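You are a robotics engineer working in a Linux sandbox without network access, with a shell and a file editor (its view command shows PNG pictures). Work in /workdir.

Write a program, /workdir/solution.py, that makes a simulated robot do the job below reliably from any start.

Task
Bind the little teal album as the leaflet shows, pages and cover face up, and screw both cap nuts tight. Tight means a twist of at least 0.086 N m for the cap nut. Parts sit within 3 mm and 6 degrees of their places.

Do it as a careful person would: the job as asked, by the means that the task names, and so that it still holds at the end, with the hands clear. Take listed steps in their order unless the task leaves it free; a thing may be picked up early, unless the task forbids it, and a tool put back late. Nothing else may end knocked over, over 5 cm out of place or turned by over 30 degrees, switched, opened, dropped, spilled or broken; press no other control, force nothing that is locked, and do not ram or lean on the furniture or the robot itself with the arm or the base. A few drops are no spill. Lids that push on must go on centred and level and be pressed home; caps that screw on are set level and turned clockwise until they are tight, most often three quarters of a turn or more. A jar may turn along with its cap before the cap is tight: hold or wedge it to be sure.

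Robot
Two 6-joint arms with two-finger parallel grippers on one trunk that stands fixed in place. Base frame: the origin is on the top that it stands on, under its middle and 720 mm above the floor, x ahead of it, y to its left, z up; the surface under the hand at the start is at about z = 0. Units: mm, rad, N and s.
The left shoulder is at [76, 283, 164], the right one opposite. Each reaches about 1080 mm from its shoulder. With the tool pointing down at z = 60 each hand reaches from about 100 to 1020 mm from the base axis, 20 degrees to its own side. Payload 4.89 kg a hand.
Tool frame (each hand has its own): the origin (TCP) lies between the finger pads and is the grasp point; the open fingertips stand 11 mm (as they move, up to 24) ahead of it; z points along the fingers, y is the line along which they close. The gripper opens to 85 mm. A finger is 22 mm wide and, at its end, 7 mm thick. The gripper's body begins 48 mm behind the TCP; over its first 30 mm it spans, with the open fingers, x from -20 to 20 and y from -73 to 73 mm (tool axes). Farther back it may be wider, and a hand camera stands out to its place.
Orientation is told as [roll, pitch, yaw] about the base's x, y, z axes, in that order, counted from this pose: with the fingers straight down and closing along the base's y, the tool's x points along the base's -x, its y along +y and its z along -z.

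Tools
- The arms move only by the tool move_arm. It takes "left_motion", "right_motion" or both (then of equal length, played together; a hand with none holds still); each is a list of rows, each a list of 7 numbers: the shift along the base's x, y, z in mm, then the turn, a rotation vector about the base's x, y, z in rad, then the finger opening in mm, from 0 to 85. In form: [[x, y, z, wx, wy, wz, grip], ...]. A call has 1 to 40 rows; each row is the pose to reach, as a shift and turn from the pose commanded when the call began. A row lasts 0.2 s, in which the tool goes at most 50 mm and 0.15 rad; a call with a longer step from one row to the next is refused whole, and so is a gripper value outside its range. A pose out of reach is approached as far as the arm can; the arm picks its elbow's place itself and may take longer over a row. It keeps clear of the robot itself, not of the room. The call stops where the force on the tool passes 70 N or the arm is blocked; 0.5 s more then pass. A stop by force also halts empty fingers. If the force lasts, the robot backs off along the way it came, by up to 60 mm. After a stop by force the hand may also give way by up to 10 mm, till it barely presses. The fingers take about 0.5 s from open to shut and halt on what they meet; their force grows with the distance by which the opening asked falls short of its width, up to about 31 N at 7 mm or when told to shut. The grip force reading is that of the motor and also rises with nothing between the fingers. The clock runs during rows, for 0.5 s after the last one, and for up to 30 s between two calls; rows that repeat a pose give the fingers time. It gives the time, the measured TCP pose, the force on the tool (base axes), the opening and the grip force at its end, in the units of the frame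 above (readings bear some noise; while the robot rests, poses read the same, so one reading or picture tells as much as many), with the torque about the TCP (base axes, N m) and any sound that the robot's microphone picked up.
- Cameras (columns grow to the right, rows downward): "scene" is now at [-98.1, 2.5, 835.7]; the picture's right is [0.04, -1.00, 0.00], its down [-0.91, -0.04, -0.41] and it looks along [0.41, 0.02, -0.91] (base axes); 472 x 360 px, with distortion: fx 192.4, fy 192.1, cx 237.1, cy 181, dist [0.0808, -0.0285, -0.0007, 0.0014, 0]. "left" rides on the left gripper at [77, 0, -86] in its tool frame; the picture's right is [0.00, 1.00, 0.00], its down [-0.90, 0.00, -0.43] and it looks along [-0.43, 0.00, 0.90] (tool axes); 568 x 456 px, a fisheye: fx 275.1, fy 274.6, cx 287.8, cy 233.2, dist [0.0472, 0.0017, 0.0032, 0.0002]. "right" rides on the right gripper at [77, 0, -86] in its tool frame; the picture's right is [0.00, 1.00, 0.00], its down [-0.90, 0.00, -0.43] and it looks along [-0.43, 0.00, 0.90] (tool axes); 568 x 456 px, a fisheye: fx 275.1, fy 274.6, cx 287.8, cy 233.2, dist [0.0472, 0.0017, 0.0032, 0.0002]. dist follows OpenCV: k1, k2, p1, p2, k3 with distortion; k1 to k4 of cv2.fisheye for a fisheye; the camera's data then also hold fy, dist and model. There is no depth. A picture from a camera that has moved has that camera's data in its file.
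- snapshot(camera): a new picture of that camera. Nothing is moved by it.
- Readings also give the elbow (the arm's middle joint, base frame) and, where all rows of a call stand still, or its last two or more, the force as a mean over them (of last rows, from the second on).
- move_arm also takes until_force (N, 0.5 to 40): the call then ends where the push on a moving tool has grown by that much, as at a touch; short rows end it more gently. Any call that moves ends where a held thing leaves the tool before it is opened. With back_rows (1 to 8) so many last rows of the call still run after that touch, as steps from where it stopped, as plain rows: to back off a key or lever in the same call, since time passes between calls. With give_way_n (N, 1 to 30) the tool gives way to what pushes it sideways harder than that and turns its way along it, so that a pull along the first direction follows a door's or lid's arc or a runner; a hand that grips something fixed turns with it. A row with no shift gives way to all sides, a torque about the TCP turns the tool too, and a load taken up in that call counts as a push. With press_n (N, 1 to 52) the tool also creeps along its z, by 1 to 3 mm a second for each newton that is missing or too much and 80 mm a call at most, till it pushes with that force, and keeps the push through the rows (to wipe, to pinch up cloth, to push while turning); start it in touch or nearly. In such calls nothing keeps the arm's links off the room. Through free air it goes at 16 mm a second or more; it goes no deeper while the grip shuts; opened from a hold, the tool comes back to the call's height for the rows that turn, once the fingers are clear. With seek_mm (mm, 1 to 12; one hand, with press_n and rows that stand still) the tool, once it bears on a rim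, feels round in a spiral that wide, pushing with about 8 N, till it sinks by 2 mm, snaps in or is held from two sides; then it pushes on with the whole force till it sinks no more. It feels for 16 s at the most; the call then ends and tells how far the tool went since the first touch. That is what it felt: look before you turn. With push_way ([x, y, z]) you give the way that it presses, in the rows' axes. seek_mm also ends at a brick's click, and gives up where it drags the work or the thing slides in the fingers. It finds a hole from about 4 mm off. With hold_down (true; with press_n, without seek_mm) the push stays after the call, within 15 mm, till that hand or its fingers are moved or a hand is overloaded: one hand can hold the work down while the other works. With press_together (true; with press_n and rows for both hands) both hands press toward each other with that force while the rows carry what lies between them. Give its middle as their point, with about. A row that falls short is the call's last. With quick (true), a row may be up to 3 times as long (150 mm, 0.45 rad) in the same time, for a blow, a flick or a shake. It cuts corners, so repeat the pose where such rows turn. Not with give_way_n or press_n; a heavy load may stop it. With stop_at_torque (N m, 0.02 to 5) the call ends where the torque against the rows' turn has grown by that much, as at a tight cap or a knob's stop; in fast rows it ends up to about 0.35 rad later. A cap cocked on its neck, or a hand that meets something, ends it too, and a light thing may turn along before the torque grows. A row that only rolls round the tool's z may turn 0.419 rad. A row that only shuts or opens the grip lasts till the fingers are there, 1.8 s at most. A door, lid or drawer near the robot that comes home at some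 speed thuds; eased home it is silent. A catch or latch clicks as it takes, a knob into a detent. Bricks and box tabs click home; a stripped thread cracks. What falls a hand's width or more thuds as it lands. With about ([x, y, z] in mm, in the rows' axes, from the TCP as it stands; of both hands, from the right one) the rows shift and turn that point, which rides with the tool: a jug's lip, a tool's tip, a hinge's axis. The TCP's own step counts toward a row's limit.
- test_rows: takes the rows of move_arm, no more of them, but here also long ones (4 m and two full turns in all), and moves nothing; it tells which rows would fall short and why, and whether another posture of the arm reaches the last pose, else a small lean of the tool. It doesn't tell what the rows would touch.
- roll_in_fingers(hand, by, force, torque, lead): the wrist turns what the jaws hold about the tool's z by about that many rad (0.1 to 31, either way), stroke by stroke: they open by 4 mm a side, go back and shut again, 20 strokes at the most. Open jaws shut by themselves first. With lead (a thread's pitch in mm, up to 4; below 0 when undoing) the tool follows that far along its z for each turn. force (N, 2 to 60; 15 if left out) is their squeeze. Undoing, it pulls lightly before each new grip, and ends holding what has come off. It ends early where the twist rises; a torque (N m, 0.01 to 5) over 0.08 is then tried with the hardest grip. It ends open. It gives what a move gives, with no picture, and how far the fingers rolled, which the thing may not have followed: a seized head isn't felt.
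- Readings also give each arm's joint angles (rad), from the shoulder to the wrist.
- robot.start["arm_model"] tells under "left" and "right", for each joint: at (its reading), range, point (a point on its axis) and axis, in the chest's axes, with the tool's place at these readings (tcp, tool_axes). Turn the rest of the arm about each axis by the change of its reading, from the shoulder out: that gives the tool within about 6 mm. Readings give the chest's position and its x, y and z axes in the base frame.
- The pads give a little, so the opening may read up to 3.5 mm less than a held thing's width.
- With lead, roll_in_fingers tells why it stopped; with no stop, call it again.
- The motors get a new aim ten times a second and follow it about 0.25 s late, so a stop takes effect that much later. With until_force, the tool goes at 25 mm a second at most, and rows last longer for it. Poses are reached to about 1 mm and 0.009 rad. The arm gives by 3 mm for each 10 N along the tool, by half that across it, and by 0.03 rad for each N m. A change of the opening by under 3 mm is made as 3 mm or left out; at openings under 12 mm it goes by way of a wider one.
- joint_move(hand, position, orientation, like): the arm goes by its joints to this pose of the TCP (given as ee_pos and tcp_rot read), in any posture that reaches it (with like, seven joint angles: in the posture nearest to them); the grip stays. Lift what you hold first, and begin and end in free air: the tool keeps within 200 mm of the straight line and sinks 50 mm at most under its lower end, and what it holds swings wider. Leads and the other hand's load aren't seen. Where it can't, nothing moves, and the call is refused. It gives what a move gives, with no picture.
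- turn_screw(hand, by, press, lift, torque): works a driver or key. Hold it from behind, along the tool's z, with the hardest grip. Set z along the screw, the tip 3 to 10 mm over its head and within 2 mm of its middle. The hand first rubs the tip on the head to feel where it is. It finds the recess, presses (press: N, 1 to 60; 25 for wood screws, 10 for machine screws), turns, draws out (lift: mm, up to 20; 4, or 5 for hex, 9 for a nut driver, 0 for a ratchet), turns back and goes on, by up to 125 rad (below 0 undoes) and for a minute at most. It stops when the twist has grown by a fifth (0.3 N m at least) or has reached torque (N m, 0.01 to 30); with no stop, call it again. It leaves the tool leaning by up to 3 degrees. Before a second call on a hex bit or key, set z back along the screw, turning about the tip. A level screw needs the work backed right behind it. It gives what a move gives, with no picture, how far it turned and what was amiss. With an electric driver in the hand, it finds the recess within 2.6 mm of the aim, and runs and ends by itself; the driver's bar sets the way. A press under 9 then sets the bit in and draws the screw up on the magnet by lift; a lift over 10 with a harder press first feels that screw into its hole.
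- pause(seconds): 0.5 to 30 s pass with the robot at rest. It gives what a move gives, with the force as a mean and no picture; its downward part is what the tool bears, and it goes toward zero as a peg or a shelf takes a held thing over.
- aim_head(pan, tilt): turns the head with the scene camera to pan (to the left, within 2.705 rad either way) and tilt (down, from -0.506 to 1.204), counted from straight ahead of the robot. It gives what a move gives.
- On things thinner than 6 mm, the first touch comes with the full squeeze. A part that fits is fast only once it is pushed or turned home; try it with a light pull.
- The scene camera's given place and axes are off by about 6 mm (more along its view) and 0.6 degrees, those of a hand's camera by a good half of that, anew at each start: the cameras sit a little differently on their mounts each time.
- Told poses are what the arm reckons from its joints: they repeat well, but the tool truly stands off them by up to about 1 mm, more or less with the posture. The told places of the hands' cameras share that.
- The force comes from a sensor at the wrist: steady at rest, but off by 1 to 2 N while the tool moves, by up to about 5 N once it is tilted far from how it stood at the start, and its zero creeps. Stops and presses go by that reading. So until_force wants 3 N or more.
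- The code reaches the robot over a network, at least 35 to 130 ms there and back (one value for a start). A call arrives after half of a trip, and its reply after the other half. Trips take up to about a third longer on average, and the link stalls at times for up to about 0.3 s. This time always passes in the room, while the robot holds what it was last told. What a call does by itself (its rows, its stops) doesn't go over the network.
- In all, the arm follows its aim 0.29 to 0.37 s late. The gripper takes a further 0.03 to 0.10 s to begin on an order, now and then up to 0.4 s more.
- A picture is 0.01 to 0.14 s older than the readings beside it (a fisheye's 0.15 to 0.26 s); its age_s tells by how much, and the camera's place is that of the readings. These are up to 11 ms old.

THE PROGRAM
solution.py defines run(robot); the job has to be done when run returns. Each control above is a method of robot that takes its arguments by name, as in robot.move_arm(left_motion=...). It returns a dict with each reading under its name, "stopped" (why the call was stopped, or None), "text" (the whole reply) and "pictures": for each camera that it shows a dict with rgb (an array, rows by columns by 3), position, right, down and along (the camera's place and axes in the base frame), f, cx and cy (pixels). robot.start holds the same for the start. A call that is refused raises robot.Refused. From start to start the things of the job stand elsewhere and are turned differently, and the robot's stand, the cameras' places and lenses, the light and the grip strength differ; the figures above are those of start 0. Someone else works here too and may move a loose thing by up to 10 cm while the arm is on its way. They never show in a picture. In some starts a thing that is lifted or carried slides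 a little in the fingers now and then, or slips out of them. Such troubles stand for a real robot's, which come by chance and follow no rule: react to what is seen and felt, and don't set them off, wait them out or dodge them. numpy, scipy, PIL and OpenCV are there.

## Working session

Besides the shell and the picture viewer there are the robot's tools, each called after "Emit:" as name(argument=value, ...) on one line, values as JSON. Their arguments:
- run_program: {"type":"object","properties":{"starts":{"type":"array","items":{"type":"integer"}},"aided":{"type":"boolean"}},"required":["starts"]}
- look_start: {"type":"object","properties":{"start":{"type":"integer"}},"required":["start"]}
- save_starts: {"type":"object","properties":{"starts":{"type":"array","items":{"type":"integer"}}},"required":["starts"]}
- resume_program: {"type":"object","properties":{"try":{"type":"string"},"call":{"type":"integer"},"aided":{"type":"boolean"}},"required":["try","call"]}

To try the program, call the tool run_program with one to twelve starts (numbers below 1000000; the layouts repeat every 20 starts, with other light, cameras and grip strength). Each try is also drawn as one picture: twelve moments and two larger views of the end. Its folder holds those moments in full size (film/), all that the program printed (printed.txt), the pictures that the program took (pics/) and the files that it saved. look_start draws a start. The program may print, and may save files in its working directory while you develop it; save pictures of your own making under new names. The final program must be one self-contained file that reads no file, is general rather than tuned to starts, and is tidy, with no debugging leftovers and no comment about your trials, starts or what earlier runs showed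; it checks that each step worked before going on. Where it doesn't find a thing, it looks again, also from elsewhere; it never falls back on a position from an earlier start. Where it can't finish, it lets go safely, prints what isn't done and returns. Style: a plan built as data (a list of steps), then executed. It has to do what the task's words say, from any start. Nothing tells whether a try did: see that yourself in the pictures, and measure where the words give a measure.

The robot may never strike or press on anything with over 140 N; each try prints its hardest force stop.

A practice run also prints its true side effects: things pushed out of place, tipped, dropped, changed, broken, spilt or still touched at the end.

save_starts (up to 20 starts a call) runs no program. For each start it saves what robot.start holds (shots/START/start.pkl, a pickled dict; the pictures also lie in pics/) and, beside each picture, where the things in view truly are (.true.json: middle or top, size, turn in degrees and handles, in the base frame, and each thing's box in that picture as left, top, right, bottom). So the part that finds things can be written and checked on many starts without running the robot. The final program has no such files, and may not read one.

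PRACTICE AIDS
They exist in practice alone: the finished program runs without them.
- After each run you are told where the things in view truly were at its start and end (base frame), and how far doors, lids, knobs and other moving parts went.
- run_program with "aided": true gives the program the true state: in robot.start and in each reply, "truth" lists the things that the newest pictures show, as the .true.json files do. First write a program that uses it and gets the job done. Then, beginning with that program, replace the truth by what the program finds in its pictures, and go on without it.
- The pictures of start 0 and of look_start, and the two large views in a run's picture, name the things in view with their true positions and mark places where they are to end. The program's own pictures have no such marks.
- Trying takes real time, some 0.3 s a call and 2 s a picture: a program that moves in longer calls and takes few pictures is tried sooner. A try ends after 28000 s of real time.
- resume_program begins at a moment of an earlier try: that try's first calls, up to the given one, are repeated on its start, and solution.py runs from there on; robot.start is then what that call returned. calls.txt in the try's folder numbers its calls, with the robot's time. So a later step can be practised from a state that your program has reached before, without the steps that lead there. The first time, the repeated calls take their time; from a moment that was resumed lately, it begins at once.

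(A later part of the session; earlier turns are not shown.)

```bash
cd /workdir && cat src/50_bench.py
```

```text
# ---------------------------------------------------------------- the bench

SURE, PLAUSIBLE = 0.48, 0.33
CARRY_HEIGHT = 46.0


class Bench:
    """What is known of the table: the board, the leaflet, the album and the loose parts."""

    def __init__(self, board, leaflet, wanted):
        self.board, self.wanted = board, Counter(wanted)
        self.jig = board @ frame((0, JIG_Y, BACK.thickness))
        self.bound, self.loose = [], []
        self.height = self.crest = 0.0    # of the stack's top face and of its photos, over the back cover
        self.floors = [Box.spanning(board, (-900, 900), (-900, 900), (-50, -BOARD.thickness)),
                       Part(BOARD, board).box()]
        self.rests = [Box.spanning(board @ frame((x, y, 0)), (-REST_WIDTH / 2, REST_WIDTH / 2),
                                   (-length / 2, length / 2), (0, REST_HEIGHT)) for x, y, length in RESTS]
        self.leaflet = Box.spanning(leaflet @ frame(axes=turn((-LEAFLET_LEAN, 0, 0))),
                                    (-LEAFLET_LENGTH / 2, LEAFLET_LENGTH / 2), (0, LEAFLET_DEPTH), (0, LEAFLET_HEIGHT))

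    def obstacles(self, without=()):
        """Boxes round all that stands or lies on the board."""
        album = [Box.spanning(self.jig, (-75, 75), (-36.5, 36.5), (-BACK.thickness, 0.3)),
                 Box.spanning(self.jig, (-67, 67), (-28.5, 28.5), (-BACK.thickness, self.crest))]
        album += [Box.spanning(self.jig @ frame((x, POST_Y, 0)), (-2.5, 2.5), (-2.5, 2.5), (0, POST_HEIGHT))
                  for x in (-HOLE_X, HOLE_X)]
        return self.rests + album + [part.box() for part in self.bound + self.loose if part not in without]

    def bind(self, part):
        self.bound.append(part)
        self.wanted[part.kind] -= 1
        if part.kind is not NUT:
            self.height += part.kind.thickness
            self.crest = max(self.crest, self.height + part.kind.relief)

    def lying(self, kind):
        return [part for part in self.loose if part.kind is kind]

    def refresh(self, views):
        """Drop the loose parts that these views show to be gone, and add the missing ones."""
        for part in list(self.loose):
            points = part.box().corners()
            showing = [view for view in nearest_views(part.pose, views)
                       if view.sees(points, [self.leaflet]).mean() > 0.7 and view.facing(part.pose) > 0.45
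                       and np.linalg.norm(view.camera[:2, 3] - part.middle[:2]) < 0.9 * view.camera[2, 3]]
            if showing and not self.on_posts(part):
                now = measured(part.kind, part.pose, showing)
                if now.score < PLAUSIBLE:
                    note("gone", part.kind.name, desc(part.pose), round(now.score, 2))  #DEV
                    self.loose.remove(part)
                elif apart(now, part) > 3:
                    note("shifted", part.kind.name, desc(part.pose), "to", desc(now.pose), round(now.score, 2))  #DEV
                    part.pose = now.pose
        for kind, count in self.wanted.items():
            if len(self.lying(kind)) < count:
                for part in find(kind, views):
                    known = any(other.kind is kind and same_place(other, part) for other in self.loose) \
                        or any(other.kind is kind and apart(other, part) < 3.5 for other in self.bound)
                    if part.score > SURE and not known and len(self.lying(kind)) < count:
                        note("found", kind.name, desc(part.pose), round(part.score, 2))  #DEV
                        self.loose.append(part)

    def lying_on(self, part):
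        """The loose parts that would be lifted along with this one."""
        above = []
        for other in self.loose:
            x, y, z = placed(inverse(part.pose), other.underside()).T
            over = (np.abs(x) < part.kind.length / 2) & (np.abs(y) < part.kind.width / 2)
            if other is not part and over.any() and np.median(z[over]) > -0.5 * part.kind.thickness - 0.5:
                above.append(other)
        return above

    def on_album(self):
        return self.lying_on(Part(BACK, self.jig))

    def on_posts(self, part):
        """Whether a leaf has both posts in its holes, or a nut has one in its thread."""
        if part.kind is NUT:
            x, y, z = placed(inverse(self.jig), part.middle)
            return np.hypot(abs(x) - HOLE_X, y - POST_Y) < 3.5 and z < POST_HEIGHT + NUT.thickness - 1
        x, y, z = placed(inverse(self.jig), part.holes()).T
        return np.hypot(np.abs(x) - HOLE_X, y - POST_Y).max() < 3.5 and z.max() < POST_HEIGHT + 1

    def free_posts(self):
        capped = [np.sign(placed(inverse(self.jig), part.middle)[0]) for part in self.bound if part.kind is NUT]
        return [side * HOLE_X for side in (-1, 1) if side not in capped]

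    def settled(self, part, views):
        """The part measured anew as lying flat on the board or the table, if it does."""
        kind, underside = part.kind, part.underside()
        floor = 5 + part.middle[2] - min(box.entry(part.middle + 5 * UP, -UP) for box in self.floors)
        if abs(underside[:, 2].mean() - floor) > 1.3 or np.abs(underside[:, 2] - floor).max() > 2.6:
            return part
        flat = measured(kind, level((*part.middle[:2], floor + kind.thickness), heading_of(part.pose)), views, (3, 2, 2), LYING)
        return flat if flat.score > 0.9 * part.score else part

    def stands_level(self, nut):
        """Whether a nut stands squarely on the board or the table, leaning on nothing."""
        foot = nut.middle + UP * (1.5 - NUT.thickness)
        drop = np.min([box.entry(foot + 1.5 * ring(12), -UP) for box in self.floors], 0)
        return np.abs(drop - 1.5).max() < 1.3 \
            and all(box.distance(foot + 7.5 * ring(12)).min() > 0.2 for box in self.floors + self.obstacles([nut]))

    def allows(self, hand, tool, opening=None, spare=0.0):
        """Whether the hand can stand at this pose, clear of the leaflet."""
        return hand.reaches(tool, spare) and self.leaflet.distance(hand.hull(tool, opening)).min() > 4 + spare

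    def routes(self, hand, goal):
        """Lists of poses that lead to the goal, over what lies on the table and round the leaflet."""
        start, end = (shifted(pose, UP * max(0.0, CARRY_HEIGHT - hand.hull(pose)[:, 2].min()))
                      for pose in (hand.aim, goal))
        ways = [[]]
        for x, y in (end[:2, 3], start[:2, 3], self.jig[:2, 3], (self.jig[0, 3] + 30, 200 * hand.side),
                     (330, 330 * hand.side), (330, 60 * hand.side)):
            spot = (x, y, max(start[2, 3], end[2, 3]))
            ways.append([frame(spot, start[:3, :3]), frame(spot, end[:3, :3])])
        for way in ways:
            if all(self.allows(hand, pose, spare=-2.5) for pose in hand.path([start, *way, end], 20.0)[2:]):
                yield [start, *way, end, goal]

    def free_places(self, hand, kind, near):
        """Poses at which a part could lie flat on the board with room for the fingers, nearest first."""
        obstacles = self.obstacles()
        along, across = (26, 26) if kind is NUT else (kind.length / 2 + 6, kind.width / 2 + 16)
        patch = grid(np.linspace(-along, along, 21), np.linspace(-across, across, 13), [2 - kind.thickness])
        spots = placed(self.board, grid(np.arange(-400, 401, 20), np.arange(-90, 91, 15), [kind.thickness]))
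        for spot in sorted(spots, key=lambda spot: np.linalg.norm(spot[:2] - near[:2, 3])):
            for heading in heading_of(self.board) + np.arange(4) * np.pi / 2:
                points = placed(level(spot, heading), patch)
                if hand.fold(frame(spot, FINGERS_DOWN)) > FOLD_NEAREST + 12 \
                        and self.floors[1].distance(points - 3 * UP).max() < 3 \
                        and all(box.distance(points).min() > 3 and np.isinf(box.entry(points, UP)).all()
                                for box in obstacles if box.distance(spot) < 110):
                    yield level(spot, heading)


def apart(first, second):
    """How far two poses of a part lie apart, at its middle or at its ends."""
    reach = 0 if first.kind is NUT else first.kind.length / 2
    ends = [placed(part.pose, grid((-reach, reach), [0], [0])) for part in (first, second)]
    return min(np.linalg.norm(ends[0] - other, axis=1).max() for other in (ends[1], ends[1][::-1]))


# ---------------------------------------------------------------- choosing a grasp

OVERHANG = 2.5
MOST_OVERHANG = 8.0


@dataclass
class Grasp:
    """The tool's pose for shutting the fingers across a part, and their opening before."""
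    tool: np.ndarray
    opening: float
    grounded: bool    # the fingertips have to go down to the floor
    cost: float

    def approach(self):
        """The poses before, at and after the grasp."""
        return advanced(self.tool, -60), self.tool, shifted(self.tool, UP * 35)


def overhang(kind, held):
    """How far the fingers reach below a part that has this pose in the tool frame."""
    return -placed(inverse(held), finger_points(kind.width))[:, 2].min() - kind.thickness


def on_edge(part):
    """Whether a strip leans so steeply that the fingers will take it by its faces."""
    return part.kind is SPACER and abs(part.pose[2, 1]) > 0.48


def stances(part):
    """Ways to set the fingers across a part: their axes, the offset along it, and a cost."""
    if part.kind is NUT:
        for yaw, pitch, offset in grid(np.arange(24) * np.pi / 12, np.arange(-4, 5) * 0.15, (0, -3.5, 3.5, -7, 7)):
            yield tool_pose((0, 0, 0), yaw, (0, pitch, 0))[:3, :3], offset, \
                2 * abs(pitch) + 0.08 * abs(offset) + bool(pitch or offset)
        return
    roll = np.arctan2(part.pose[2, 1], part.pose[2, 2])
    askew = [roll] if on_edge(part) else [0.0] if abs(roll) < 0.03 else roll * np.array([0, 0.35, 0.7, 1])
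    for flip, off_roll, pitch, offset in grid((0, np.pi), askew, (0, -0.16, 0.16, -0.26, 0.26, -0.36, 0.36, -0.48, 0.48),
                                              (0, -8, 8, -16, 16, -25, 25, -35, 35)):
        axes = part.pose[:3, :3] @ turn((-off_roll, 0, 0)) @ turn((0, pitch, 0)) @ turn(UP * flip) @ FINGERS_DOWN
        yield axes, offset, 2.5 * abs(pitch) + 2 * abs(off_roll) + 0.012 * abs(offset)


def grasp_at(part, axes, offset, opening, floors, obstacles):
    """The grasp with the fingers sunk as deep round the part as is useful and possible."""
    kind, tip = part.kind, tip_reach(part.kind.width)
    along = axes[:, 0] if kind is NUT else part.pose[:3, 0]
    tool = advanced(frame(placed(part.pose, (0, 0, -kind.thickness / 2)) + offset * along, axes), -tip)
    pitch, roll = np.abs(axes[:, 2] @ part.pose[:3, :2])
    useful = 3.0 if kind is NUT else kind.width / 2 * roll - FINGER_WIDTH / 4 * pitch + kind.thickness / 2 + OVERHANG
    sweep = [finger_points(width) for width in (kind.width, opening)]
    starts = placed(advanced(tool, -100), np.vstack([*sweep, BODY_POINTS]))
    to_floor, to_obstacle = (min((box.entry(starts, axes[:, 2]).min() for box in boxes), default=np.inf) - 100
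                             for boxes in (floors, obstacles))
    grounded = kind is not NUT and to_floor < min(useful - 0.5, to_obstacle - 1.2)
    tool = advanced(tool, to_floor if grounded else min(useful, to_floor - 0.6, to_obstacle - 0.8))
    held = inverse(tool) @ part.pose
    if kind is NUT:
        bite, enough = tip - placed(held, (0, 0, -NUT_DOME))[2], 5.4
    elif on_edge(part):
        bite, enough = tip - placed(held, (offset, 0, 0))[2], 4.0
    else:
        rims = [placed(held, grid(offset + np.linspace(-20, 20, 41), [side * kind.width / 2], [0])) for side in (-1, 1)]
        bite = min(tip - rim[np.abs(rim[:, 0]) < FINGER_WIDTH / 2, 2].min(initial=np.inf) for rim in rims)
        # The pads' straight ends ride up a thin edge; their corners do not.
        bite, enough = bite - 1.5 * (pitch < 0.11), 3.0
    if bite < 0.42 * enough:
        return None
    cost = 2.5 * max(0.0, 1 - bite / enough) + 0.3 * grounded + 0.3 * (opening < kind.width + 7) \
        + 0.03 * (useful - min(useful, to_obstacle))
    return Grasp(tool, opening, grounded, cost + (overhang(kind, held) > MOST_OVERHANG - 1))


def grasps(bench, hand, part, without=()):
    """The feasible grasps, best first."""
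    floors, near, found = [bench.floors[0], bench.floors[1].widened(1.0)], [], []
    for box in bench.obstacles([part, *without]):
        if box.half[:2].min() > 20 and np.isfinite(box.entry(part.middle + 3 * UP, -UP)):
            floors.append(box.widened(1.0))
        elif box.distance(part.middle) < 130:
            near.append(box)
    for axes, offset, cost in sorted(stances(part), key=lambda stance: stance[2]):
        while found and found[0].cost <= cost:
            yield found.pop(0)
        for spare, margin in ((8.0, 3.0), (8.0, 1.5), (4.5, 1.0)):
            grasp = grasp_at(part, axes, offset, part.kind.width + spare, floors, [box.widened(margin) for box in near])
            if grasp and all(bench.allows(hand, advanced(grasp.tool, -back), grasp.opening, 1.0) for back in (0, 60)):
                grasp.cost += cost + 0.1 * (3 - margin) + 0.04 * abs(hand.wrist_angle(grasp.tool)[0]) \
                    + 0.15 * (not bench.allows(hand, grasp.tool, grasp.opening, 7.0))
                found = sorted(found + [grasp], key=lambda grasp: grasp.cost)
    yield from found


def best_grasp(bench, hand, part, without=()):
    return next(grasps(bench, hand, part, without), None)


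def drags(bench, hand, part):
    """Ways to draw a part to where it can be grasped: the pose of the shut fingers on it, and the shift."""
    boxes = bench.floors + [box for box in bench.obstacles([part]) if box.distance(part.middle) < 240]
    spots = grid((0,), (0,), [0]) if part.kind is NUT else grid((0, -25, 25, -55, 55), (0, -4, 4), [part.kind.relief])

    def runs_into_something(points, shift, clearance):
        swept = points + np.linspace(0, 1, 16)[:, None, None] * shift
        return any(box.distance(swept).min() < min(clearance, box.distance(part.underside() + 1.5 * UP).min() - 0.3)
                   for box in boxes)

    for distance, direction in itertools.product((25, 50, 80, 110), ring(12)):
        shift = distance * direction
        moved = Part(part.kind, shifted(part.pose, shift))
        if not hand.reaches(hand.upright_over(moved.middle + 20 * UP), 4.0) \
                or runs_into_something(part.underside() + 1.5 * UP, shift, 0.0) or not best_grasp(bench, hand, moved, [part]):
            continue
        for pitch, spot in itertools.product((0, -0.3, 0.3, -0.55, 0.55, -0.8, 0.8), placed(part.pose, spots)):
            for yaw in np.arange(12) * np.pi / 6:
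                tool = tool_pose((0, 0, 0), yaw, (0, pitch, 0))
                points = hand.hull(tool, 0.0)
                tool = shifted(tool, spot - points[points[:, 2] < points[:, 2].min() + 0.5].mean(0))
                if all(bench.allows(hand, shifted(tool, share * shift), 0.0, 3.0) for share in (0, 0.5, 1)) \
                        and not runs_into_something(hand.hull(tool, 0.0), shift, 1.0):
                    yield tool, shift
```

```bash
cd /workdir && cat src/60_job.py
```

```text
# ---------------------------------------------------------------- the job

HIGH = 330.0
# Rounds of places (x, y to the hand's own side, z, yaw) from which to look over the table.
LOOKOUTS = [
    [(335, 390, 225, 0.0), (335, 220, 225, 0.0), (335, 50, 225, 0.0)],
    [(320, 470, 190, 1.2), (300, 300, 190, 2.2), (280, 140, 190, 2.2), (260, 0, 190, 0.6)],
    [(380, 560, 300, 0.0), (370, 330, 300, -0.8), (350, 110, 300, -0.8)],
]
SQUEEZE = 5.0
NUT_GRIP = 15.2    # the TCP over a held nut's top
TIGHT = 0.086      # N m
# The torques asked in successive rolls: the later ones are for pads that slip before they reach the first.
TORQUES = [1.6 * TIGHT] * 5 + [1.45 * TIGHT, 1.3 * TIGHT, 1.2 * TIGHT]
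TRIES = 8


class Job:
    def __init__(self, robot, wanted):
        self.robot, self.wanted = robot, wanted
        self.hands = [Hand(robot, "left"), Hand(robot, "right")]
        self.bench = self.busy = None

    # ------------------------------------------------------------ moving about

    def use(self, hand):
        """Only one hand at a time is over the board; the other waits at its own side."""
        if self.busy not in (None, hand):
            self.park(self.busy)
        self.busy = hand
        return hand

    def hand_for(self, spot):
        if self.busy and abs(spot[1]) < 60:
            return self.busy
        return self.hands[0 if spot[1] > 0 else 1]

    def park(self, hand):
        rest = tool_pose((400, 540 * hand.side, HIGH), 0)
        if self.bench and hand.aim[2, 3] < 200:
            self.travel(hand, rest)
        else:
            hand.move(at_height(hand.aim, HIGH), rest)
        self.busy = None

    def route(self, hand, goal, *onward):
        """A way to the goal, and on from there, that the arm can follow; None if there is none."""
        return next((way for way in self.bench.routes(hand, goal) if hand.can_follow([*way, *onward])), None)

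    def travel(self, hand, goal, *onward, grip=None):
        way = self.route(hand, goal, *onward)
        if way is None:
            raise Mishap(f"the {hand.name} hand finds no clear way")
        hand.move(*way, grip=grip, step=30.0 if hand.load else 45.0)

    def look_at(self, hand, spot, yaw, height=85.0):
        """A view of the spot from the nearest place over it that the hand can take."""
        shifts = sorted(grid(np.arange(-125, 126, 25), np.arange(-125, 126, 25), [height]), key=np.linalg.norm)
        for shift, turned in itertools.product(shifts, (0, np.pi)):
            pose = tool_pose(spot + shift, yaw + turned)
            way = self.bench.allows(hand, pose, 85.0, 4.0) and self.route(hand, pose)
            if way:
                hand.move(*way, grip=85.0, step=45.0)
                return hand.look()
        raise Mishap(f"the {hand.name} hand cannot get over a part")

    def look_round(self, hand, lookouts):
        self.use(hand)
        views = []
        for x, y, z, yaw in lookouts:
            pose = tool_pose((x, y * hand.side, z), yaw * hand.side)
            if self.bench is None:
                hand.move(at_height(pose, max(z, hand.aim[2, 3])), pose)
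            elif self.bench.allows(hand, pose, 85.0, 4.0):
                self.travel(hand, pose, grip=85.0)
            views.append(hand.look())
        return views

    # ------------------------------------------------------------ the survey

    def survey(self):
        """Find the album, calibrate both cameras on it, then find all the rest."""
        for hand in self.hands:
            self.park(hand)
        views = []
        for lookouts in LOOKOUTS:
            for hand in self.hands:
                views += self.look_round(hand, lookouts)
                hand.eye.learn_grey([view for view in views if view.eye is hand.eye])
            covers = [cover for cover in find(BACK, views) if cover.score > 0.65]
            if covers:
                break
        else:
            raise Mishap("the back cover is not to be seen")
        guess = level((*covers[0].middle[:2], BOARD.thickness + BACK.thickness), heading_of(covers[0].pose))
        for hand in self.hands[::-1]:
            self.calibrate(self.use(hand), guess, [view for view in views if view.eye is hand.eye])
        board = fit_outline(BOARD, self.busy.jig @ frame((0, -JIG_Y, -BACK.thickness)), views, freedom=LYING).pose
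        leaflet = find_leaflet(board, views)
        note("board", desc(board), "leaflet", leaflet is not None and desc(leaflet))  #DEV
        if leaflet is None:
            raise Mishap("the leaflet is not to be seen")
        self.bench = Bench(board, leaflet, self.wanted)
        self.bench.refresh(views)

    def calibrate(self, hand, guess, far_views):
        """Measure the back cover and the camera's true mounting together, from both ends and by touch."""
        views, heading = [], heading_of(guess)
        for height, turned, ahead in ((130, np.pi, 40), (52, np.pi, 10), (130, 0, 40), (52, 0, 10)):
            pose = tool_pose(guess[:3, 3] + UP * height, heading + turned) @ frame((-ahead, 0, 0))
            hand.move(at_height(pose, max(pose[2, 3], hand.aim[2, 3])), pose, grip=85.0)
            views.append(hand.look())
        hand.reconcile()
        fit = fit_outline(BACK, guess, views, (20, 14, 9, 6, 4), (10, 10, 1, FIXED, FIXED, 0.1), eye=hand.eye)
        if fit.support < 0.55:
            raise Mishap(f"the {hand.name} camera does not make out the back cover")
        over = tool_pose(placed(fit.pose, (0, -8, tip_reach(14))), heading)
        hand.move(shifted(over, UP * 30), shifted(over, UP * 6), grip=14.0)
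        touched = hand.feel(shifted(over, UP * -5))
        top = hand.pose[2, 3] - tip_reach(hand.opening)
        hand.move(shifted(over, UP * 50))
        if not touched or abs(top - fit.pose[2, 3]) > 3:
            raise Mishap("the back cover is not felt where it is seen")
        fit = fit_outline(BACK, at_height(fit.pose, top), views + far_views, (4, 3, 2, 2), LYING, eye=hand.eye)
        hand.jig = fit_outline(BACK, fit.pose, views, (2, 2), LYING).pose
        note("jig", hand.name, desc(hand.jig), round(fit.support, 2), hand.eye.error[:3, 3])  #DEV

    # ------------------------------------------------------------ picking up and laying down

    def locate(self, kind):
        """The loose part of that kind to deal with first; looks round if any is missing."""
        bench = self.bench
        for lookouts in LOOKOUTS:
            for hand in sorted(self.hands, key=lambda hand: hand is not self.busy):
                if len(bench.lying(kind)) < bench.wanted[kind]:
                    bench.refresh(self.look_round(hand, lookouts))
        if not bench.lying(kind):
            raise Mishap(f"no {kind.name} is to be seen")
        for part in bench.on_album():
            if part.kind is kind:
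                return part
            self.lay_down(self.take(part))

        def trouble(part):
            grasp = best_grasp(bench, self.hand_for(part.middle), part)
            return 5 * len(bench.lying_on(part)) + (grasp.cost if grasp else 20) + part.failures
        return min(bench.lying(kind), key=trouble)

    def inspect(self, hand, part):
        """Measure the part from close by: narrow parts from the side too."""
        grasp = best_grasp(self.bench, hand, part)
        yaw = yaw_and_lean(grasp.tool)[0] if grasp else heading_of(part.pose)
        views, side = [], np.copysign(np.pi / 2, -part.pose[:3, 2] @ turn(UP * yaw)[:, 1])
        for turned in (side, 0) if part.kind.width < 30 else (0,):
            views.append(self.look_at(hand, part.middle, yaw + turned))
            self.bench.refresh(views[-1:])
            if part not in self.bench.loose:
                raise Mishap(f"the {part.kind.name} is no longer where it was")
        now = self.bench.settled(measured(part.kind, part.pose, views, (6, 4, 3, 2, 2)), views)
        note("inspect", part.kind.name, desc(now.pose), round(now.score, 2))  #DEV
        if now.score < PLAUSIBLE:
            self.bench.loose.remove(part)
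            raise Mishap(f"the {part.kind.name} is not clearly seen")
        part.pose = now.pose
        return views

    def take(self, part, aside=()):
        """Pick the part up, first setting aside what is in the way. Gives the hand."""
        bench = self.bench
        hand = self.use(self.hand_for(part.middle))
        views = self.inspect(hand, part)
        grasp = self.choose_grasp(hand, part)
        others = [other for other in bench.loose if other is not part and other not in aside]
        in_the_way = [other for other in bench.lying_on(part) if other in others]
        if not grasp:
            in_the_way += [other for other in others
                           if other.box().distance(part.middle) < 100 and best_grasp(bench, hand, part, [other])
                           and not best_grasp(bench, hand, part)]
        if in_the_way:
            note("in the way", in_the_way[0].kind.name)  #DEV
            self.lay_down(self.take(in_the_way[0], (*aside, part)), away_from=part)
            return self.take(part, (*aside, in_the_way[0]))
        if not grasp or part.failures % 4 == 3:
            self.draw_clear(hand, part)
            raise Mishap(f"there was no room to grasp the {part.kind.name}")
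        note("grasp", desc(grasp.tool), "open", grasp.opening, "grounded", grasp.grounded, "cost", round(grasp.cost, 2))  #DEV
        self.travel(hand, *grasp.approach(), grip=grasp.opening)
        hand.move(advanced(grasp.tool, -28))
        view = hand.look()
        now = measured(part.kind, part.pose, [view], (5, 3, 2))
        note("last look", desc(now.pose), round(now.score, 2))  #DEV
        if now.score < PLAUSIBLE or apart(now, part) > 4:
            bench.refresh([view])
            raise Mishap(f"the {part.kind.name} has moved")
        pose = bench.settled(measured(part.kind, part.pose, views + [view], (3, 2)), views + [view]).pose
        grasp.tool, part.pose = pose @ inverse(part.pose) @ grasp.tool, pose
        part.failures += 1
        self.grip(hand, part, grasp)
        return hand

    def choose_grasp(self, hand, part):
        """The best grasp that the arm can reach; after failures, another one."""
        options = itertools.islice(grasps(self.bench, hand, part), 120)
        reachable = (grasp for grasp in options if self.route(hand, *grasp.approach()))
        return [None, *itertools.islice(reachable, 1 + 3 * (part.failures % 4))][-1]

    def draw_clear(self, hand, part):
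        """Press the shut fingers on a part that cannot be grasped, and draw it to a better place."""
        part.failures += 4 - part.failures % 4
        for tool, shift in itertools.islice(drags(self.bench, hand, part), 120):
            way = [shifted(tool, offset) for offset in (UP * 12, -2 * UP, shift, shift + UP * 30)]
            if self.route(hand, *way):
                note("drag", part.kind.name, desc(tool), "by", shift)  #DEV
                self.travel(hand, *way, grip=0.0)
                hand.feel(shifted(tool, UP * -5))
                hand.wipe(shift)
                hand.move(shifted(hand.aim, UP * 30), step=8.0)
                part.pose = shifted(part.pose, shift)
                return

    def grip(self, hand, part, grasp):
        """Lower the fingers round the part, shut them, lift, and see how it sits in them."""
        kind = part.kind
        swing = tip_reach(kind.width) - tip_reach(grasp.opening)
        touched = hand.feel(advanced(grasp.tool, -4), step=2.5) \
            or hand.feel(advanced(grasp.tool, swing + 2.5 if grasp.grounded else 0), step=0.8)
        short = placed(inverse(hand.pose), grasp.tool[:3, 3])[2]
        if touched and short > 2.0:
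            raise Mishap(f"the fingers met something above the {kind.name}")
        if touched and swing > 0.8:
            hand.move(advanced(hand.aim, 0.4 - swing))
        hand.set_grip(0.0 if on_edge(part) else kind.width - SQUEEZE)
        held = inverse(hand.pose) @ (level(part.middle, yaw_and_lean(hand.pose)[0]) if kind is NUT else part.pose)
        hand.load = Part(kind, shifted(held, (0, -held[1, 3], 0)))
        note("gripped", "opening", hand.opening, "force", hand.reading("finger_force"), hand.reading("force"), "short", round(short, 2))  #DEV
        if not hand.holding or hand.opening > kind.width + 2:
            hand.load = None
            raise Mishap(f"the fingers did not take hold of the {kind.name}")
        self.bench.loose.remove(part)
        hand.load.failures = part.failures
        hand.move(shifted(hand.aim, UP * 30), step=6.0)
        self.check_load(hand)

    def check_load(self, hand):
        """Measure the held part in the fingers. Gives its pose in the base frame."""
        load = hand.load
        if not hand.holding:
            raise Mishap(f"the {load.kind.name} slipped out of the fingers")
        view = hand.look()
        best = in_fingers(Part(load.kind, view.tool @ load.pose), view)
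        load.score = best.score
        note("in hand", desc(inverse(view.tool @ frame(axes=FINGERS_DOWN)) @ best.pose), round(best.score, 2), "was", desc(frame(axes=FINGERS_DOWN) @ load.pose), "opening", hand.opening)  #DEV
        if best.score > PLAUSIBLE:
            load.pose = inverse(view.tool) @ best.pose
        return view.tool @ load.pose

    def lay_down(self, hand, away_from=None):
        """Lay the held part flat on a free place of the board."""
        bench, load = self.bench, hand.load
        roll = np.arctan2(-load.pose[1, 2], -load.pose[2, 2]) if load.kind is SPACER else 0.0
        upright = hand.opening < 8 or abs(roll) > 0.6
        held = frame(load.pose[:3, 3], turn((0.6, 0, 0)) @ FINGERS_DOWN) if upright else load.pose
        for place in bench.free_places(hand, load.kind, hand.aim):
            tool = place @ inverse(held)
            tool = shifted(tool, UP * (bench.board[2, 3] - hand.hull(tool)[:, 2].min()))
            if bench.allows(hand, tool, spare=4.0) and (away_from is None or away_from.box().distance(place[:3, 3]) > 50) \
                    and self.route(hand, shifted(tool, UP * 8), tool):
                break
        else:
            raise Mishap(f"there is no free place for the {load.kind.name}")
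        note("lay down", load.kind.name, desc(place), "on edge", upright)  #DEV
        self.travel(hand, shifted(tool, UP * 8), tool)
        hand.feel(shifted(tool, UP * -3))
        if upright:
            hand.move(shifted(hand.aim, UP * 5))
        self.let_go(hand, 14.0)
        bench.loose.append(Part(load.kind, place, failures=max(0, load.failures - 1)))

    def let_go(self, hand, spare):
        hand.set_grip(hand.load.kind.width + spare)
        hand.load = None
        hand.move(advanced(hand.aim, -22), step=8.0)

    def tidy_hand(self):
        """After a mishap: free the hand, and look for anything that it has lost."""
        hand = self.busy
        if self.bench is None or hand is None:
            return
        if hand.holding:
            self.lay_down(hand)
        elif hand.load:
            kind, spot, yaw = hand.load.kind, at_height(hand.aim, PLAN_HEIGHT)[:3, 3], yaw_and_lean(hand.aim)[0]
            hand.load = None
            if np.linalg.norm(spot - self.bench.jig[:3, 3]) < 110:
                found = [self.nut_on_post(hand, x) for x in self.bench.free_posts()] if kind is NUT \
                    else [self.leaf_on_posts(hand, kind)]
                self.bench.loose += filter(None, found)
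            self.bench.refresh([self.look_at(hand, spot, yaw, 150)])
        elif hand.hull(hand.aim)[:, 2].min() < CARRY_HEIGHT - 5:
            hand.set_grip(min(85.0, hand.opening + 6))
            hand.move(advanced(hand.aim, -25), step=8.0)

    # ------------------------------------------------------------ threading the leaves

    def seat(self, hand, kind):
        """Where the next leaf belongs."""
        return hand.jig @ frame((0, POST_Y - kind.hole_y, self.bench.height + kind.thickness))

    def thread(self, kind):
        """Put the next leaf over both posts."""
        part = self.locate(kind)
        if self.bench.on_posts(part) and part.failures < 2:
            hand = self.use(self.hand_for(part.middle))
            self.bench.loose.remove(part)
        else:
            hand = self.take(part)
            load = hand.load
            if load.score < PLAUSIBLE or overhang(kind, load.pose) > MOST_OVERHANG or tilt_of(load.pose) > 0.6 \
                    or hand.opening < kind.width - 5:
                raise Mishap(f"the {kind.name} sits askew in the fingers")
            self.lower_onto_posts(hand)
            self.let_go(hand, 8.0)
        self.press_home(hand, kind)

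    def lower_onto_posts(self, hand):
        load = hand.load
        seats = [self.seat(hand, load.kind) @ frame(axes=turn(UP * angle))
                 for angle in ((0, np.pi) if load.kind is SPACER else (0,))]
        seat = min(seats, key=lambda seat: abs(hand.wrist_angle(seat @ inverse(load.pose))[0]))
        tips = hand.jig[2, 3] + POST_HEIGHT
        over = at_height(seat, tips + load.kind.thickness + 2.5)
        self.travel(hand, shifted(over @ inverse(load.pose), UP * 12))
        self.check_load(hand)
        for dx, dy in ((0, 0), (0, 0), (0.7, 0), (-0.7, 0), (0, 0.7), (0, -0.7)):
            self.line_up(hand, over @ frame((dx, dy, 0)))
            if overhang(load.kind, load.pose) > MOST_OVERHANG + 1:
                raise Mishap(f"the {load.kind.name} has slid in the fingers")
            floor = hand.jig[2, 3] + self.bench.crest + 0.8
            hand.feel(shifted(hand.aim, UP * (floor - hand.hull(hand.pose)[:, 2].min())))
            part = Part(load.kind, self.check_load(hand))
            note("lowered", desc(part.pose), "holes", placed(inverse(hand.jig), part.holes()).ravel())  #DEV
            if load.score > PLAUSIBLE and part.holes()[:, 2].max() - load.kind.thickness < tips - 2.5:
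                return
            hand.move(shifted(hand.aim, UP * (tips + 8 - part.box().corners()[:, 2].min())), step=6.0)
        raise Mishap(f"the {load.kind.name} does not go over the posts")

    def line_up(self, hand, goal):
        """Bring the held part to this pose, as the camera sees it."""
        load, nudge = hand.load, np.zeros(3)
        for _ in range(5):
            tool = shifted(goal @ inverse(load.pose), nudge)
            hand.move(shifted(tool, UP * 4), tool, step=4.0)
            before, part = load.pose, Part(load.kind, self.check_load(hand))
            if load.score < PLAUSIBLE:
                raise Mishap(f"the {load.kind.name} is not clearly seen in the fingers")
            wanted = Part(load.kind, goal)
            misses = (wanted.middle - part.middle)[None] if load.kind is NUT else wanted.holes() - part.holes()
            note("line up", misses.ravel(), "nudge", nudge)  #DEV
            if np.linalg.norm(misses[:, :2], axis=1).max() < 0.5 and np.abs(misses[:, 2]).max() < 1.5:
                return
            if np.linalg.norm(before[:3, 3] - load.pose[:3, 3]) < 0.8:
                nudge += 0.6 * np.clip(misses.mean(0), -1, 1) * (1, 1, 0)

    def leaf_on_posts(self, hand, kind):
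        """The next leaf as it lies or hangs on the posts; None if it is not there."""
        seat = self.seat(hand, kind)
        view = self.look_at(hand, seat[:3, 3], 0.0, 55)
        part = measured(kind, seat, [view], (3, 2, 2), THREADED)
        for rise, pitch in ((5, 0), (4, 0.06), (4, -0.06), (10, 0), (8, 0.12), (8, -0.12), (15, 0)):
            if part.score < 0.7:
                hanging = measured(kind, seat @ frame((0, 0, rise), turn((0, pitch, 0))), [view], (6, 4, 3, 2), THREADED)
                part = hanging if hanging.score > part.score + 0.1 else part
        note("on posts?", desc(part.pose), round(part.score, 2), "rise", placed(inverse(seat), part.holes())[:, 2])  #DEV
        return part if part.score > SURE and self.bench.on_posts(part) else None

    def press_home(self, hand, kind):
        """See that the leaf lies down on the stack; press it there while it hangs on the posts."""
        seat = self.seat(hand, kind)
        for _ in range(4):
            part = self.leaf_on_posts(hand, kind)
            if part is None:
                self.bench.refresh([self.look_at(hand, seat[:3, 3], np.pi / 2, 120)])
                raise Mishap(f"the {kind.name} did not stay on the posts")
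            rise = placed(inverse(seat), part.holes())[:, 2]
            if np.abs(rise).max() < 1.3:
                return self.bench.bind(part)
            press = tool_pose(placed(seat, (0, kind.hole_y, tip_reach(0))), heading_of(seat))
            self.travel(hand, shifted(press, UP * (rise.max() + 4)), grip=0.0)
            hand.feel(shifted(press, UP * -3), force=6.0)
            if abs(hand.pose[2, 3] - press[2, 3]) < 1.0:
                return self.bench.bind(Part(kind, seat))
        part.failures = 2
        self.bench.loose.append(part)
        raise Mishap(f"the {kind.name} does not lie down on the stack")

    # ------------------------------------------------------------ the cap nuts

    def screw(self):
        """Set a cap nut on a free post, unless one stands there already, and turn it tight."""
        bench = self.bench
        nut = next((nut for nut in bench.lying(NUT) if bench.on_posts(nut)), None)
        if nut:
            hand = self.use(self.busy or self.hand_for(nut.middle))
        else:
            nut = self.locate(NUT)
            hand = self.take(nut)
            if tilt_of(hand.load.pose) > 0.05 or abs(hand.load.middle[0]) > 2.5 or not bench.stands_level(nut):
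                raise Mishap("the cap nut had to be stood level first")
            nut = self.set_on_post(hand, placed(hand.jig, (bench.free_posts()[0], POST_Y, POST_HEIGHT)))
        self.tighten(hand, nut)

    def set_on_post(self, hand, tip):
        """Lower the held nut till the post is inside it. Gives the nut as it stands there."""
        load = hand.load
        axes = hand.upright_over(tip)[:3, :3] @ load.pose[:3, :3]
        self.travel(hand, frame(tip + UP * (NUT.thickness + 26), axes) @ inverse(load.pose))
        self.check_load(hand)
        post = fit_outline(POST, frame(tip), [hand.look()], (8, 5, 3, 2, 2), LYING)
        note("post", post.pose[:3, 3] - tip, round(post.support, 2))  #DEV
        over = frame((post.pose[:3, 3] if post.support > 0.6 else tip) + UP * (NUT.thickness + 2.0), axes)
        for dx, dy in ((0, 0), (0, 0), (1.2, 0), (-1.2, 0), (0, 1.2), (0, -1.2)):
            self.line_up(hand, shifted(over, (dx, dy, 0)))
            hand.feel(shifted(hand.aim, UP * -9), force=4.0, step=0.7)
            nut = Part(NUT, self.check_load(hand))
            note("nut bottom over tip", nut.middle[2] - NUT.thickness - tip[2], (nut.middle - over[:3, 3])[:2])  #DEV
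            if nut.middle[2] - NUT.thickness < tip[2] - 2.7:
                self.bench.loose.append(nut)
                return nut
            hand.move(shifted(hand.aim, UP * 4), step=4.0)
        raise Mishap("the cap nut does not go over the post")

    def nut_on_post(self, hand, post_x):
        """The nut that stands or sits on that post; None if there is none."""
        tip = placed(hand.jig, (post_x, POST_Y, POST_HEIGHT))
        views = [self.look_at(hand, tip, yaw, 50) for yaw in (np.pi / 2, 0.0)]
        tops = (hand.jig[2, 3] + self.bench.height + NUT.thickness, tip[2] + NUT.thickness - 3.5)
        nut = max((measured(NUT, frame((*tip[:2], top)), views) for top in tops), key=lambda nut: nut.score)
        note("nut", desc(nut.pose), round(nut.score, 2), "over its seat", round(nut.middle[2] - tops[0], 2))  #DEV
        return nut if nut.score > PLAUSIBLE and self.bench.on_posts(nut) else None

    def tighten(self, hand, nut):
        """Turn the nut down the post till it has twice withstood the torque; then see that it is down."""
        post_x = np.copysign(HOLE_X, placed(inverse(hand.jig), nut.middle)[0])
        post = hand.jig @ frame((post_x, POST_Y, self.bench.height))
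        seated, withstood = post[2, 3] + NUT.thickness, 0
        if hand.load and abs(hand.load.middle[0]) > 1.2:
            hand.set_grip(NUT.width + 8)
            hand.load = None
        for torque in TORQUES:
            if not hand.load:
                tool = hand.upright_over(at_height(post, nut.middle[2] + NUT_GRIP)[:3, 3])
                if np.linalg.norm((hand.aim - tool)[:3, 3]) > 8:
                    self.travel(hand, shifted(tool, UP * 20), grip=NUT.width + 8)
                hand.settle(tool)
            angle, borne = hand.roll(6.0 if withstood else 14.0, torque)
            nut.pose = at_height(nut.pose, max(seated, nut.middle[2] - THREAD_PITCH * angle / (2 * np.pi)))
            withstood += borne > 1.15 * TIGHT
            if withstood > 1 and borne > 1.15 * TIGHT:
                break
        hand.move(advanced(hand.aim, -22), step=8.0)
        seen = self.nut_on_post(hand, post_x)
        if seen is None:
            self.bench.loose.remove(nut)
            raise Mishap("the cap nut did not stay on its post")
        nut.pose = seen.pose
        if withstood < 2 or seen.middle[2] > seated + 2.0:
            raise Mishap("the cap nut does not come tight")
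        self.bench.loose.remove(nut)
        self.bench.bind(seen)

    def withdraw(self):
        if self.busy:
            self.park(self.busy)

    def persist(self, step, arguments):
        """Carry out a step, beginning it anew after a mishap. Gives None, or the last mishap."""
        for attempt in range(TRIES):
            try:
                if attempt:
                    self.tidy_hand()
                return step(self, *arguments)
            except (Mishap, self.robot.Refused) as mishap:
                note("MISHAP", mishap)  #DEV
                reason = str(mishap)
        return reason


LEAVES = [YELLOW, SPACER, PINK, SPACER, CREAM, FRONT]

PLAN = [
    ("find the album and its parts", Job.survey, ()),
    *[(f"thread the {kind.name} onto the posts", Job.thread, (kind,)) for kind in LEAVES],
    ("screw the first cap nut tight", Job.screw, ()),
    ("screw the second cap nut tight", Job.screw, ()),
    ("take the hands away", Job.withdraw, ()),
]


def run(robot):
    job = Job(robot, LEAVES + [NUT, NUT])
    for index, (name, step, arguments) in enumerate(PLAN):
        note("=====", name)  #DEV
        reason = job.persist(step, arguments)
        if reason:
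            job.persist(Job.tidy_hand, ())
            job.persist(Job.withdraw, ())
            print(f"Stopped: {reason}. Not done:", "; ".join(name for name, _, _ in PLAN[index:-1]))
            return
    print("The album is bound.")
```

```bash
cd /workdir && cat dev/hook.py dev/sm.sh dev/lg.sh dev/sub.py dev/off.py dev/t10.py; ls runs | tail -30; nproc
```

```text
# ---- development hook
import pickle as _pickle, time as _time, traceback as _tb
_LOG = open('log.txt', 'w'); _META = []; _T = {}
def note(*a):
    np.set_printoptions(precision=2, suppress=True, linewidth=250)
    print(f'[{len(_META)}]', *a, file=_LOG); _LOG.flush()
def desc(p): return f"{p[:3,3].round(2)} hd {np.degrees(heading_of(p)):.2f} lean {np.degrees(lean_to(p[:3,2] * np.sign(p[2,2])))[:2].round(1)}"
_look = Hand.look
def _hook_look(self):
    v = _look(self)
    _META.append(dict(hand=self.name, opening=v.opening, view=v))
    return v
Hand.look = _hook_look
def _dump(extra=None):
    out = [dict(hand=m['hand'], **{k: (x.astype(np.uint8) if k == 'rgb' else x) for k, x in m['view'].__dict__.items() if k not in ('eye', 'rgb')}) for m in _META]
    eyes = {m['hand']: dict(m['view'].eye.__dict__) for m in _META}
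    _pickle.dump(dict(views=out, eyes=eyes, extra=extra), open('meta.pkl', 'wb'))
_KINDS = {k.name: k for k in (BACK, FRONT, YELLOW, PINK, CREAM, SPACER, NUT)}
_JOB = []; _STATES = []
_bench_init = Bench.__init__
def _hook_bench(self, board, leaflet, wanted):
    _bench_init(self, board, leaflet, wanted); self._leaflet_pose = leaflet
Bench.__init__ = _hook_bench
def _pp(p): return p and (p.kind.name, p.pose, p.score, p.failures)
def _up(t): return t and Part(_KINDS[t[0]], *t[1:])
def checkpoint(tag):
    job = _JOB[0]; b = job.bench
    if b is None: return
    st = dict(tag=tag, time=max(h.reply['time'] for h in job.hands), step=_T.get('step', 0), busy=job.busy and job.busy.name,
              hands=[dict(bias=h.bias, aim=h.aim, grip=h.grip, eye=dict(h.eye.__dict__), jig=h.jig, load=_pp(h.load)) for h in job.hands],
              board=b.board, leaflet=b._leaflet_pose, bound=[_pp(p) for p in b.bound], loose=[_pp(p) for p in b.loose])
    _STATES.append(_pickle.dumps(st)); _pickle.dump(_STATES, open('states.pkl', 'wb'))
    print(f'   <cp {len(_STATES) - 1} t={st["time"]}>', file=_LOG)
_job_init = Job.__init__
RESUME = None
def _hook_job(self, robot, wanted):
    if RESUME and not all(n in robot.start.get('pictures', {}) for n in ('left', 'right')):
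        robot.start['pictures'] = {n: dict(position=[0, 0, 0], right=[1, 0, 0], down=[0, 1, 0], along=[0, 0, 1]) for n in ('left', 'right')}
    _job_init(self, robot, wanted); _JOB.append(self)
    if RESUME:
        st = _pickle.loads(RESUME[min(RESUME, key=lambda t: abs(t - robot.start['time']))])
        for h, d in zip(self.hands, st['hands']):
            h.bias, h.aim, h.grip, h.jig, h.load = d['bias'], d['aim'], d['grip'], d['jig'], _up(d['load']); h.eye.__dict__.update(d['eye'])
            if h.name == st['busy']: self.busy = h
        self.bench = Bench(st['board'], st['leaflet'], wanted)
        for t in st['bound']: self.bench.bind(_up(t))
        self.bench.loose = [_up(t) for t in st['loose']]
        del PLAN[:st['step']]; _T['step'] = st['step'] - 1
        if st['tag'] == 'mishap': self.tidy_hand()
Job.__init__ = _hook_job
_note = note
def note(*a):
    _note(*a)
    if a[0] == '=====':
        _T['step'] = _T.get('step', -1) + 1; checkpoint('step')
    elif a[0] == 'MISHAP': checkpoint('mishap')
_run = run
def run(robot):
    try:
        _run(robot)
    except Exception:
        note(_tb.format_exc()); print(_tb.format_exc()[-600:])
    finally:
        _dump()
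#!/bin/bash
# sm.sh NNN : summary of a batch
for r in /workdir/runs/$1_*; do echo "== $(basename $r) $(grep -c '' $r/log.txt) lines; $(tail -1 $r/printed.txt | cut -c1-60)"; grep -E "MISHAP|Traceback|Error|in the way|drag|\] nut \[" $r/log.txt | sed -E 's/ +/ /g; s/; the commanded pose.*//; s/was stopped: stopped in//; s/hd -?0.00 lean \[[^]]*\]//; s/([0-9]\.[0-9]{2})[0-9]+/\1/g' | cut -c1-130; done
#!/bin/bash
# lg.sh run [from-pattern] : compact log
f=/workdir/runs/$1/log.txt
if [ -n "$2" ]; then sed -n "/$2/,\$p" $f; else cat $f; fi | sed -E 's/ +/ /g; s/\[ /[/g; s/ \]/]/g; s/stopped in row ([0-9]+) \((left|right) hand\): the force on the tool changed by as mu?c?h? /TOUCH /' | cut -c1-${3:-190}
def sub(f,a,b):
    f='/workdir/src/'+{'g':'10_geometry','v':'20_vision','f':'30_finding','h':'40_hand','b':'50_bench','j':'60_job'}.get(f,f)+'.py'
    s=open(f).read(); assert s.count(a)==1,(f,a,s.count(a)); open(f,'w').write(s.replace(a,b))
def between(f,a,z,b):
    """replace from the start of a up to (not including) z"""
    f='/workdir/src/'+{'g':'10_geometry','v':'20_vision','f':'30_finding','h':'40_hand','b':'50_bench','j':'60_job'}.get(f,f)+'.py'
    s=open(f).read(); assert s.count(a)==1,(f,a,s.count(a)); i=s.index(a); k=s.index(z,i+len(a)) if z else len(s)
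    open(f,'w').write(s[:i]+b+s[k:])
"""offline helpers"""
import pickle, glob, sys, time, types
import numpy as np, cv2
src = ''.join(open(f).read() for f in sorted(glob.glob('/workdir/src/*.py')))
mod = types.ModuleType('sol'); sys.modules['sol'] = mod
exec(compile(src, 'sol', 'exec'), mod.__dict__)
globals().update({k: v for k, v in mod.__dict__.items() if not k.startswith('__')})
np.set_printoptions(precision=2, suppress=True, linewidth=200)
def mkview(d, eye):
    v = View.__new__(View); v.__dict__.update(d); v.rgb = v.rgb.astype(np.float32); v.eye = eye
    return v
def load(f):
    d = pickle.load(open(f, 'rb'))
    for n in ('left', 'right'):
        eye = Eye(d[n]['mount']); d[n]['eye'] = eye
        for k in ('survey', 'cal'): d[n][k] = [mkview(x, eye) for x in d[n][k]]
        eye.learn_grey(d[n]['survey'])
    return d
def draw(view, parts=(), scale=1, hide=False, crop=None, screens=()):
    im = np.clip(view.rgb, 0, 255).astype(np.uint8)[..., ::-1].copy()
    im = cv2.resize(im, None, fx=scale, fy=scale, interpolation=cv2.INTER_CUBIC)
    allp = []
    for kind, pose in parts:
        p = outline(kind, pose, view)[0]; s = view.sees(p, screens)
        for q, ok in zip((view.project(p) + 0.5) * scale - 0.5, s):
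            if abs(q).max() < 1e4: cv2.circle(im, tuple(int(x * 16) for x in q), 12, (0, 0, 255) if ok else (255, 0, 0), -1, cv2.LINE_AA, 4); allp.append(q)
    if hide:
        for b in view.gripper():
            c = placed(b.pose, grid((-1, 1), (-1, 1), (-1, 1)) * b.half)
            for i in range(8):
                for j in range(i):
                    if bin(i ^ j).count('1') == 1:
                        q = view.project(np.linspace(c[i], c[j], 12)) * scale
                        cv2.polylines(im, [q.astype(np.int32)], False, (0, 255, 0), 1)
    if crop and allp:
        c = np.median(allp, 0).astype(int); w, h = crop
        x0 = int(np.clip(c[0] - w // 2, 0, im.shape[1] - w)); y0 = int(np.clip(c[1] - h // 2, 0, im.shape[0] - h))
        im = im[y0:y0 + h, x0:x0 + w]
    return im[::-1, ::-1] if False else im
def sheet(ims, cols, out):
    H = max(i.shape[0] for i in ims); W = max(i.shape[1] for i in ims)
    M = np.zeros(((len(ims) + cols - 1) // cols * H, cols * W, 3), np.uint8)
    for k, i in enumerate(ims): M[k // cols * H:k // cols * H + i.shape[0], k % cols * W:k % cols * W + i.shape[1]] = i
    cv2.imwrite(out, M)
def desc(p): return f"{p[:3,3]} hd {np.degrees(heading_of(p)):.2f} lean {np.degrees(lean_to(p[:3,2]))[:2]}"
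def load_run(folder):
    d = pickle.load(open(folder + '/meta.pkl', 'rb'))
    eyes = {}
    for n, e in d['eyes'].items():
        eyes[n] = Eye(e['mount']); eyes[n].__dict__.update(e)
    files = sorted((f for f in glob.glob(folder + '/pics/*.png') if not f.split('/')[-1].startswith('000_') and 'scene' not in f), key=lambda f: int(f.split('/')[-1].split('_')[0]))
    V = []; files = files[len(files) - len(d['views']):]
    for x, f in zip(d['views'], files):
        x = dict(x); x['rgb'] = cv2.imread(f)[..., ::-1]; x.pop('grey', None)
        v = mkview(x, eyes[x['hand']]); v.file = f; V.append(v)
    return V, d['extra']
NAMES={BACK:'back cover',FRONT:'front cover',YELLOW:'yellow album page',PINK:'pink album page',CREAM:'cream album page',SPACER:'spacer strip',NUT:'cap nut'}
from off import *
rng=np.random.default_rng(0)
for r in sorted(glob.glob('/workdir/runs/032_*')):
    V,_=load_run(r); S=pickle.loads(pickle.load(open(r+'/states.pkl','rb'))[0])
    B=S['board']; V=V[:6]; o=[]; t0=time.time()
    for k in range(8):
        a=rng.uniform(0,7); d=rng.choice((30,60,100)); 
        g=B@frame((d*np.cos(a),d*np.sin(a),0),turn(UP*rng.uniform(-.1,.1)))
        f=fit_outline(BOARD,g,V,(80,60,40,25,14,8,5,3,2),(100,100,FIXED,FIXED,FIXED,0.2))
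        e=inverse(B)@f.pose
        o.append(f'{d}:{f.support:.2f}({e[0,3]:.1f},{e[1,3]:.1f})')
    print(r[-8:],' '.join(o),f'{time.time()-t0:.0f}s', 'jig',(inverse(B)@S['hands'][0]['jig'])[:2,3])
028_start10
028_start12
028_start13
028_start14
028_start16
028_start17
028_start19
028_start4
028_start6
028_start7
028_start8
028_start9
029_start0
030_start10
031_start17
032_start12
032_start17
032_start19
032_start20
032_start21
032_start22
032_start25
032_start30
032_start35
032_start38
032_start7
032_start8
033_start20
034_start20
035_start20
2
```

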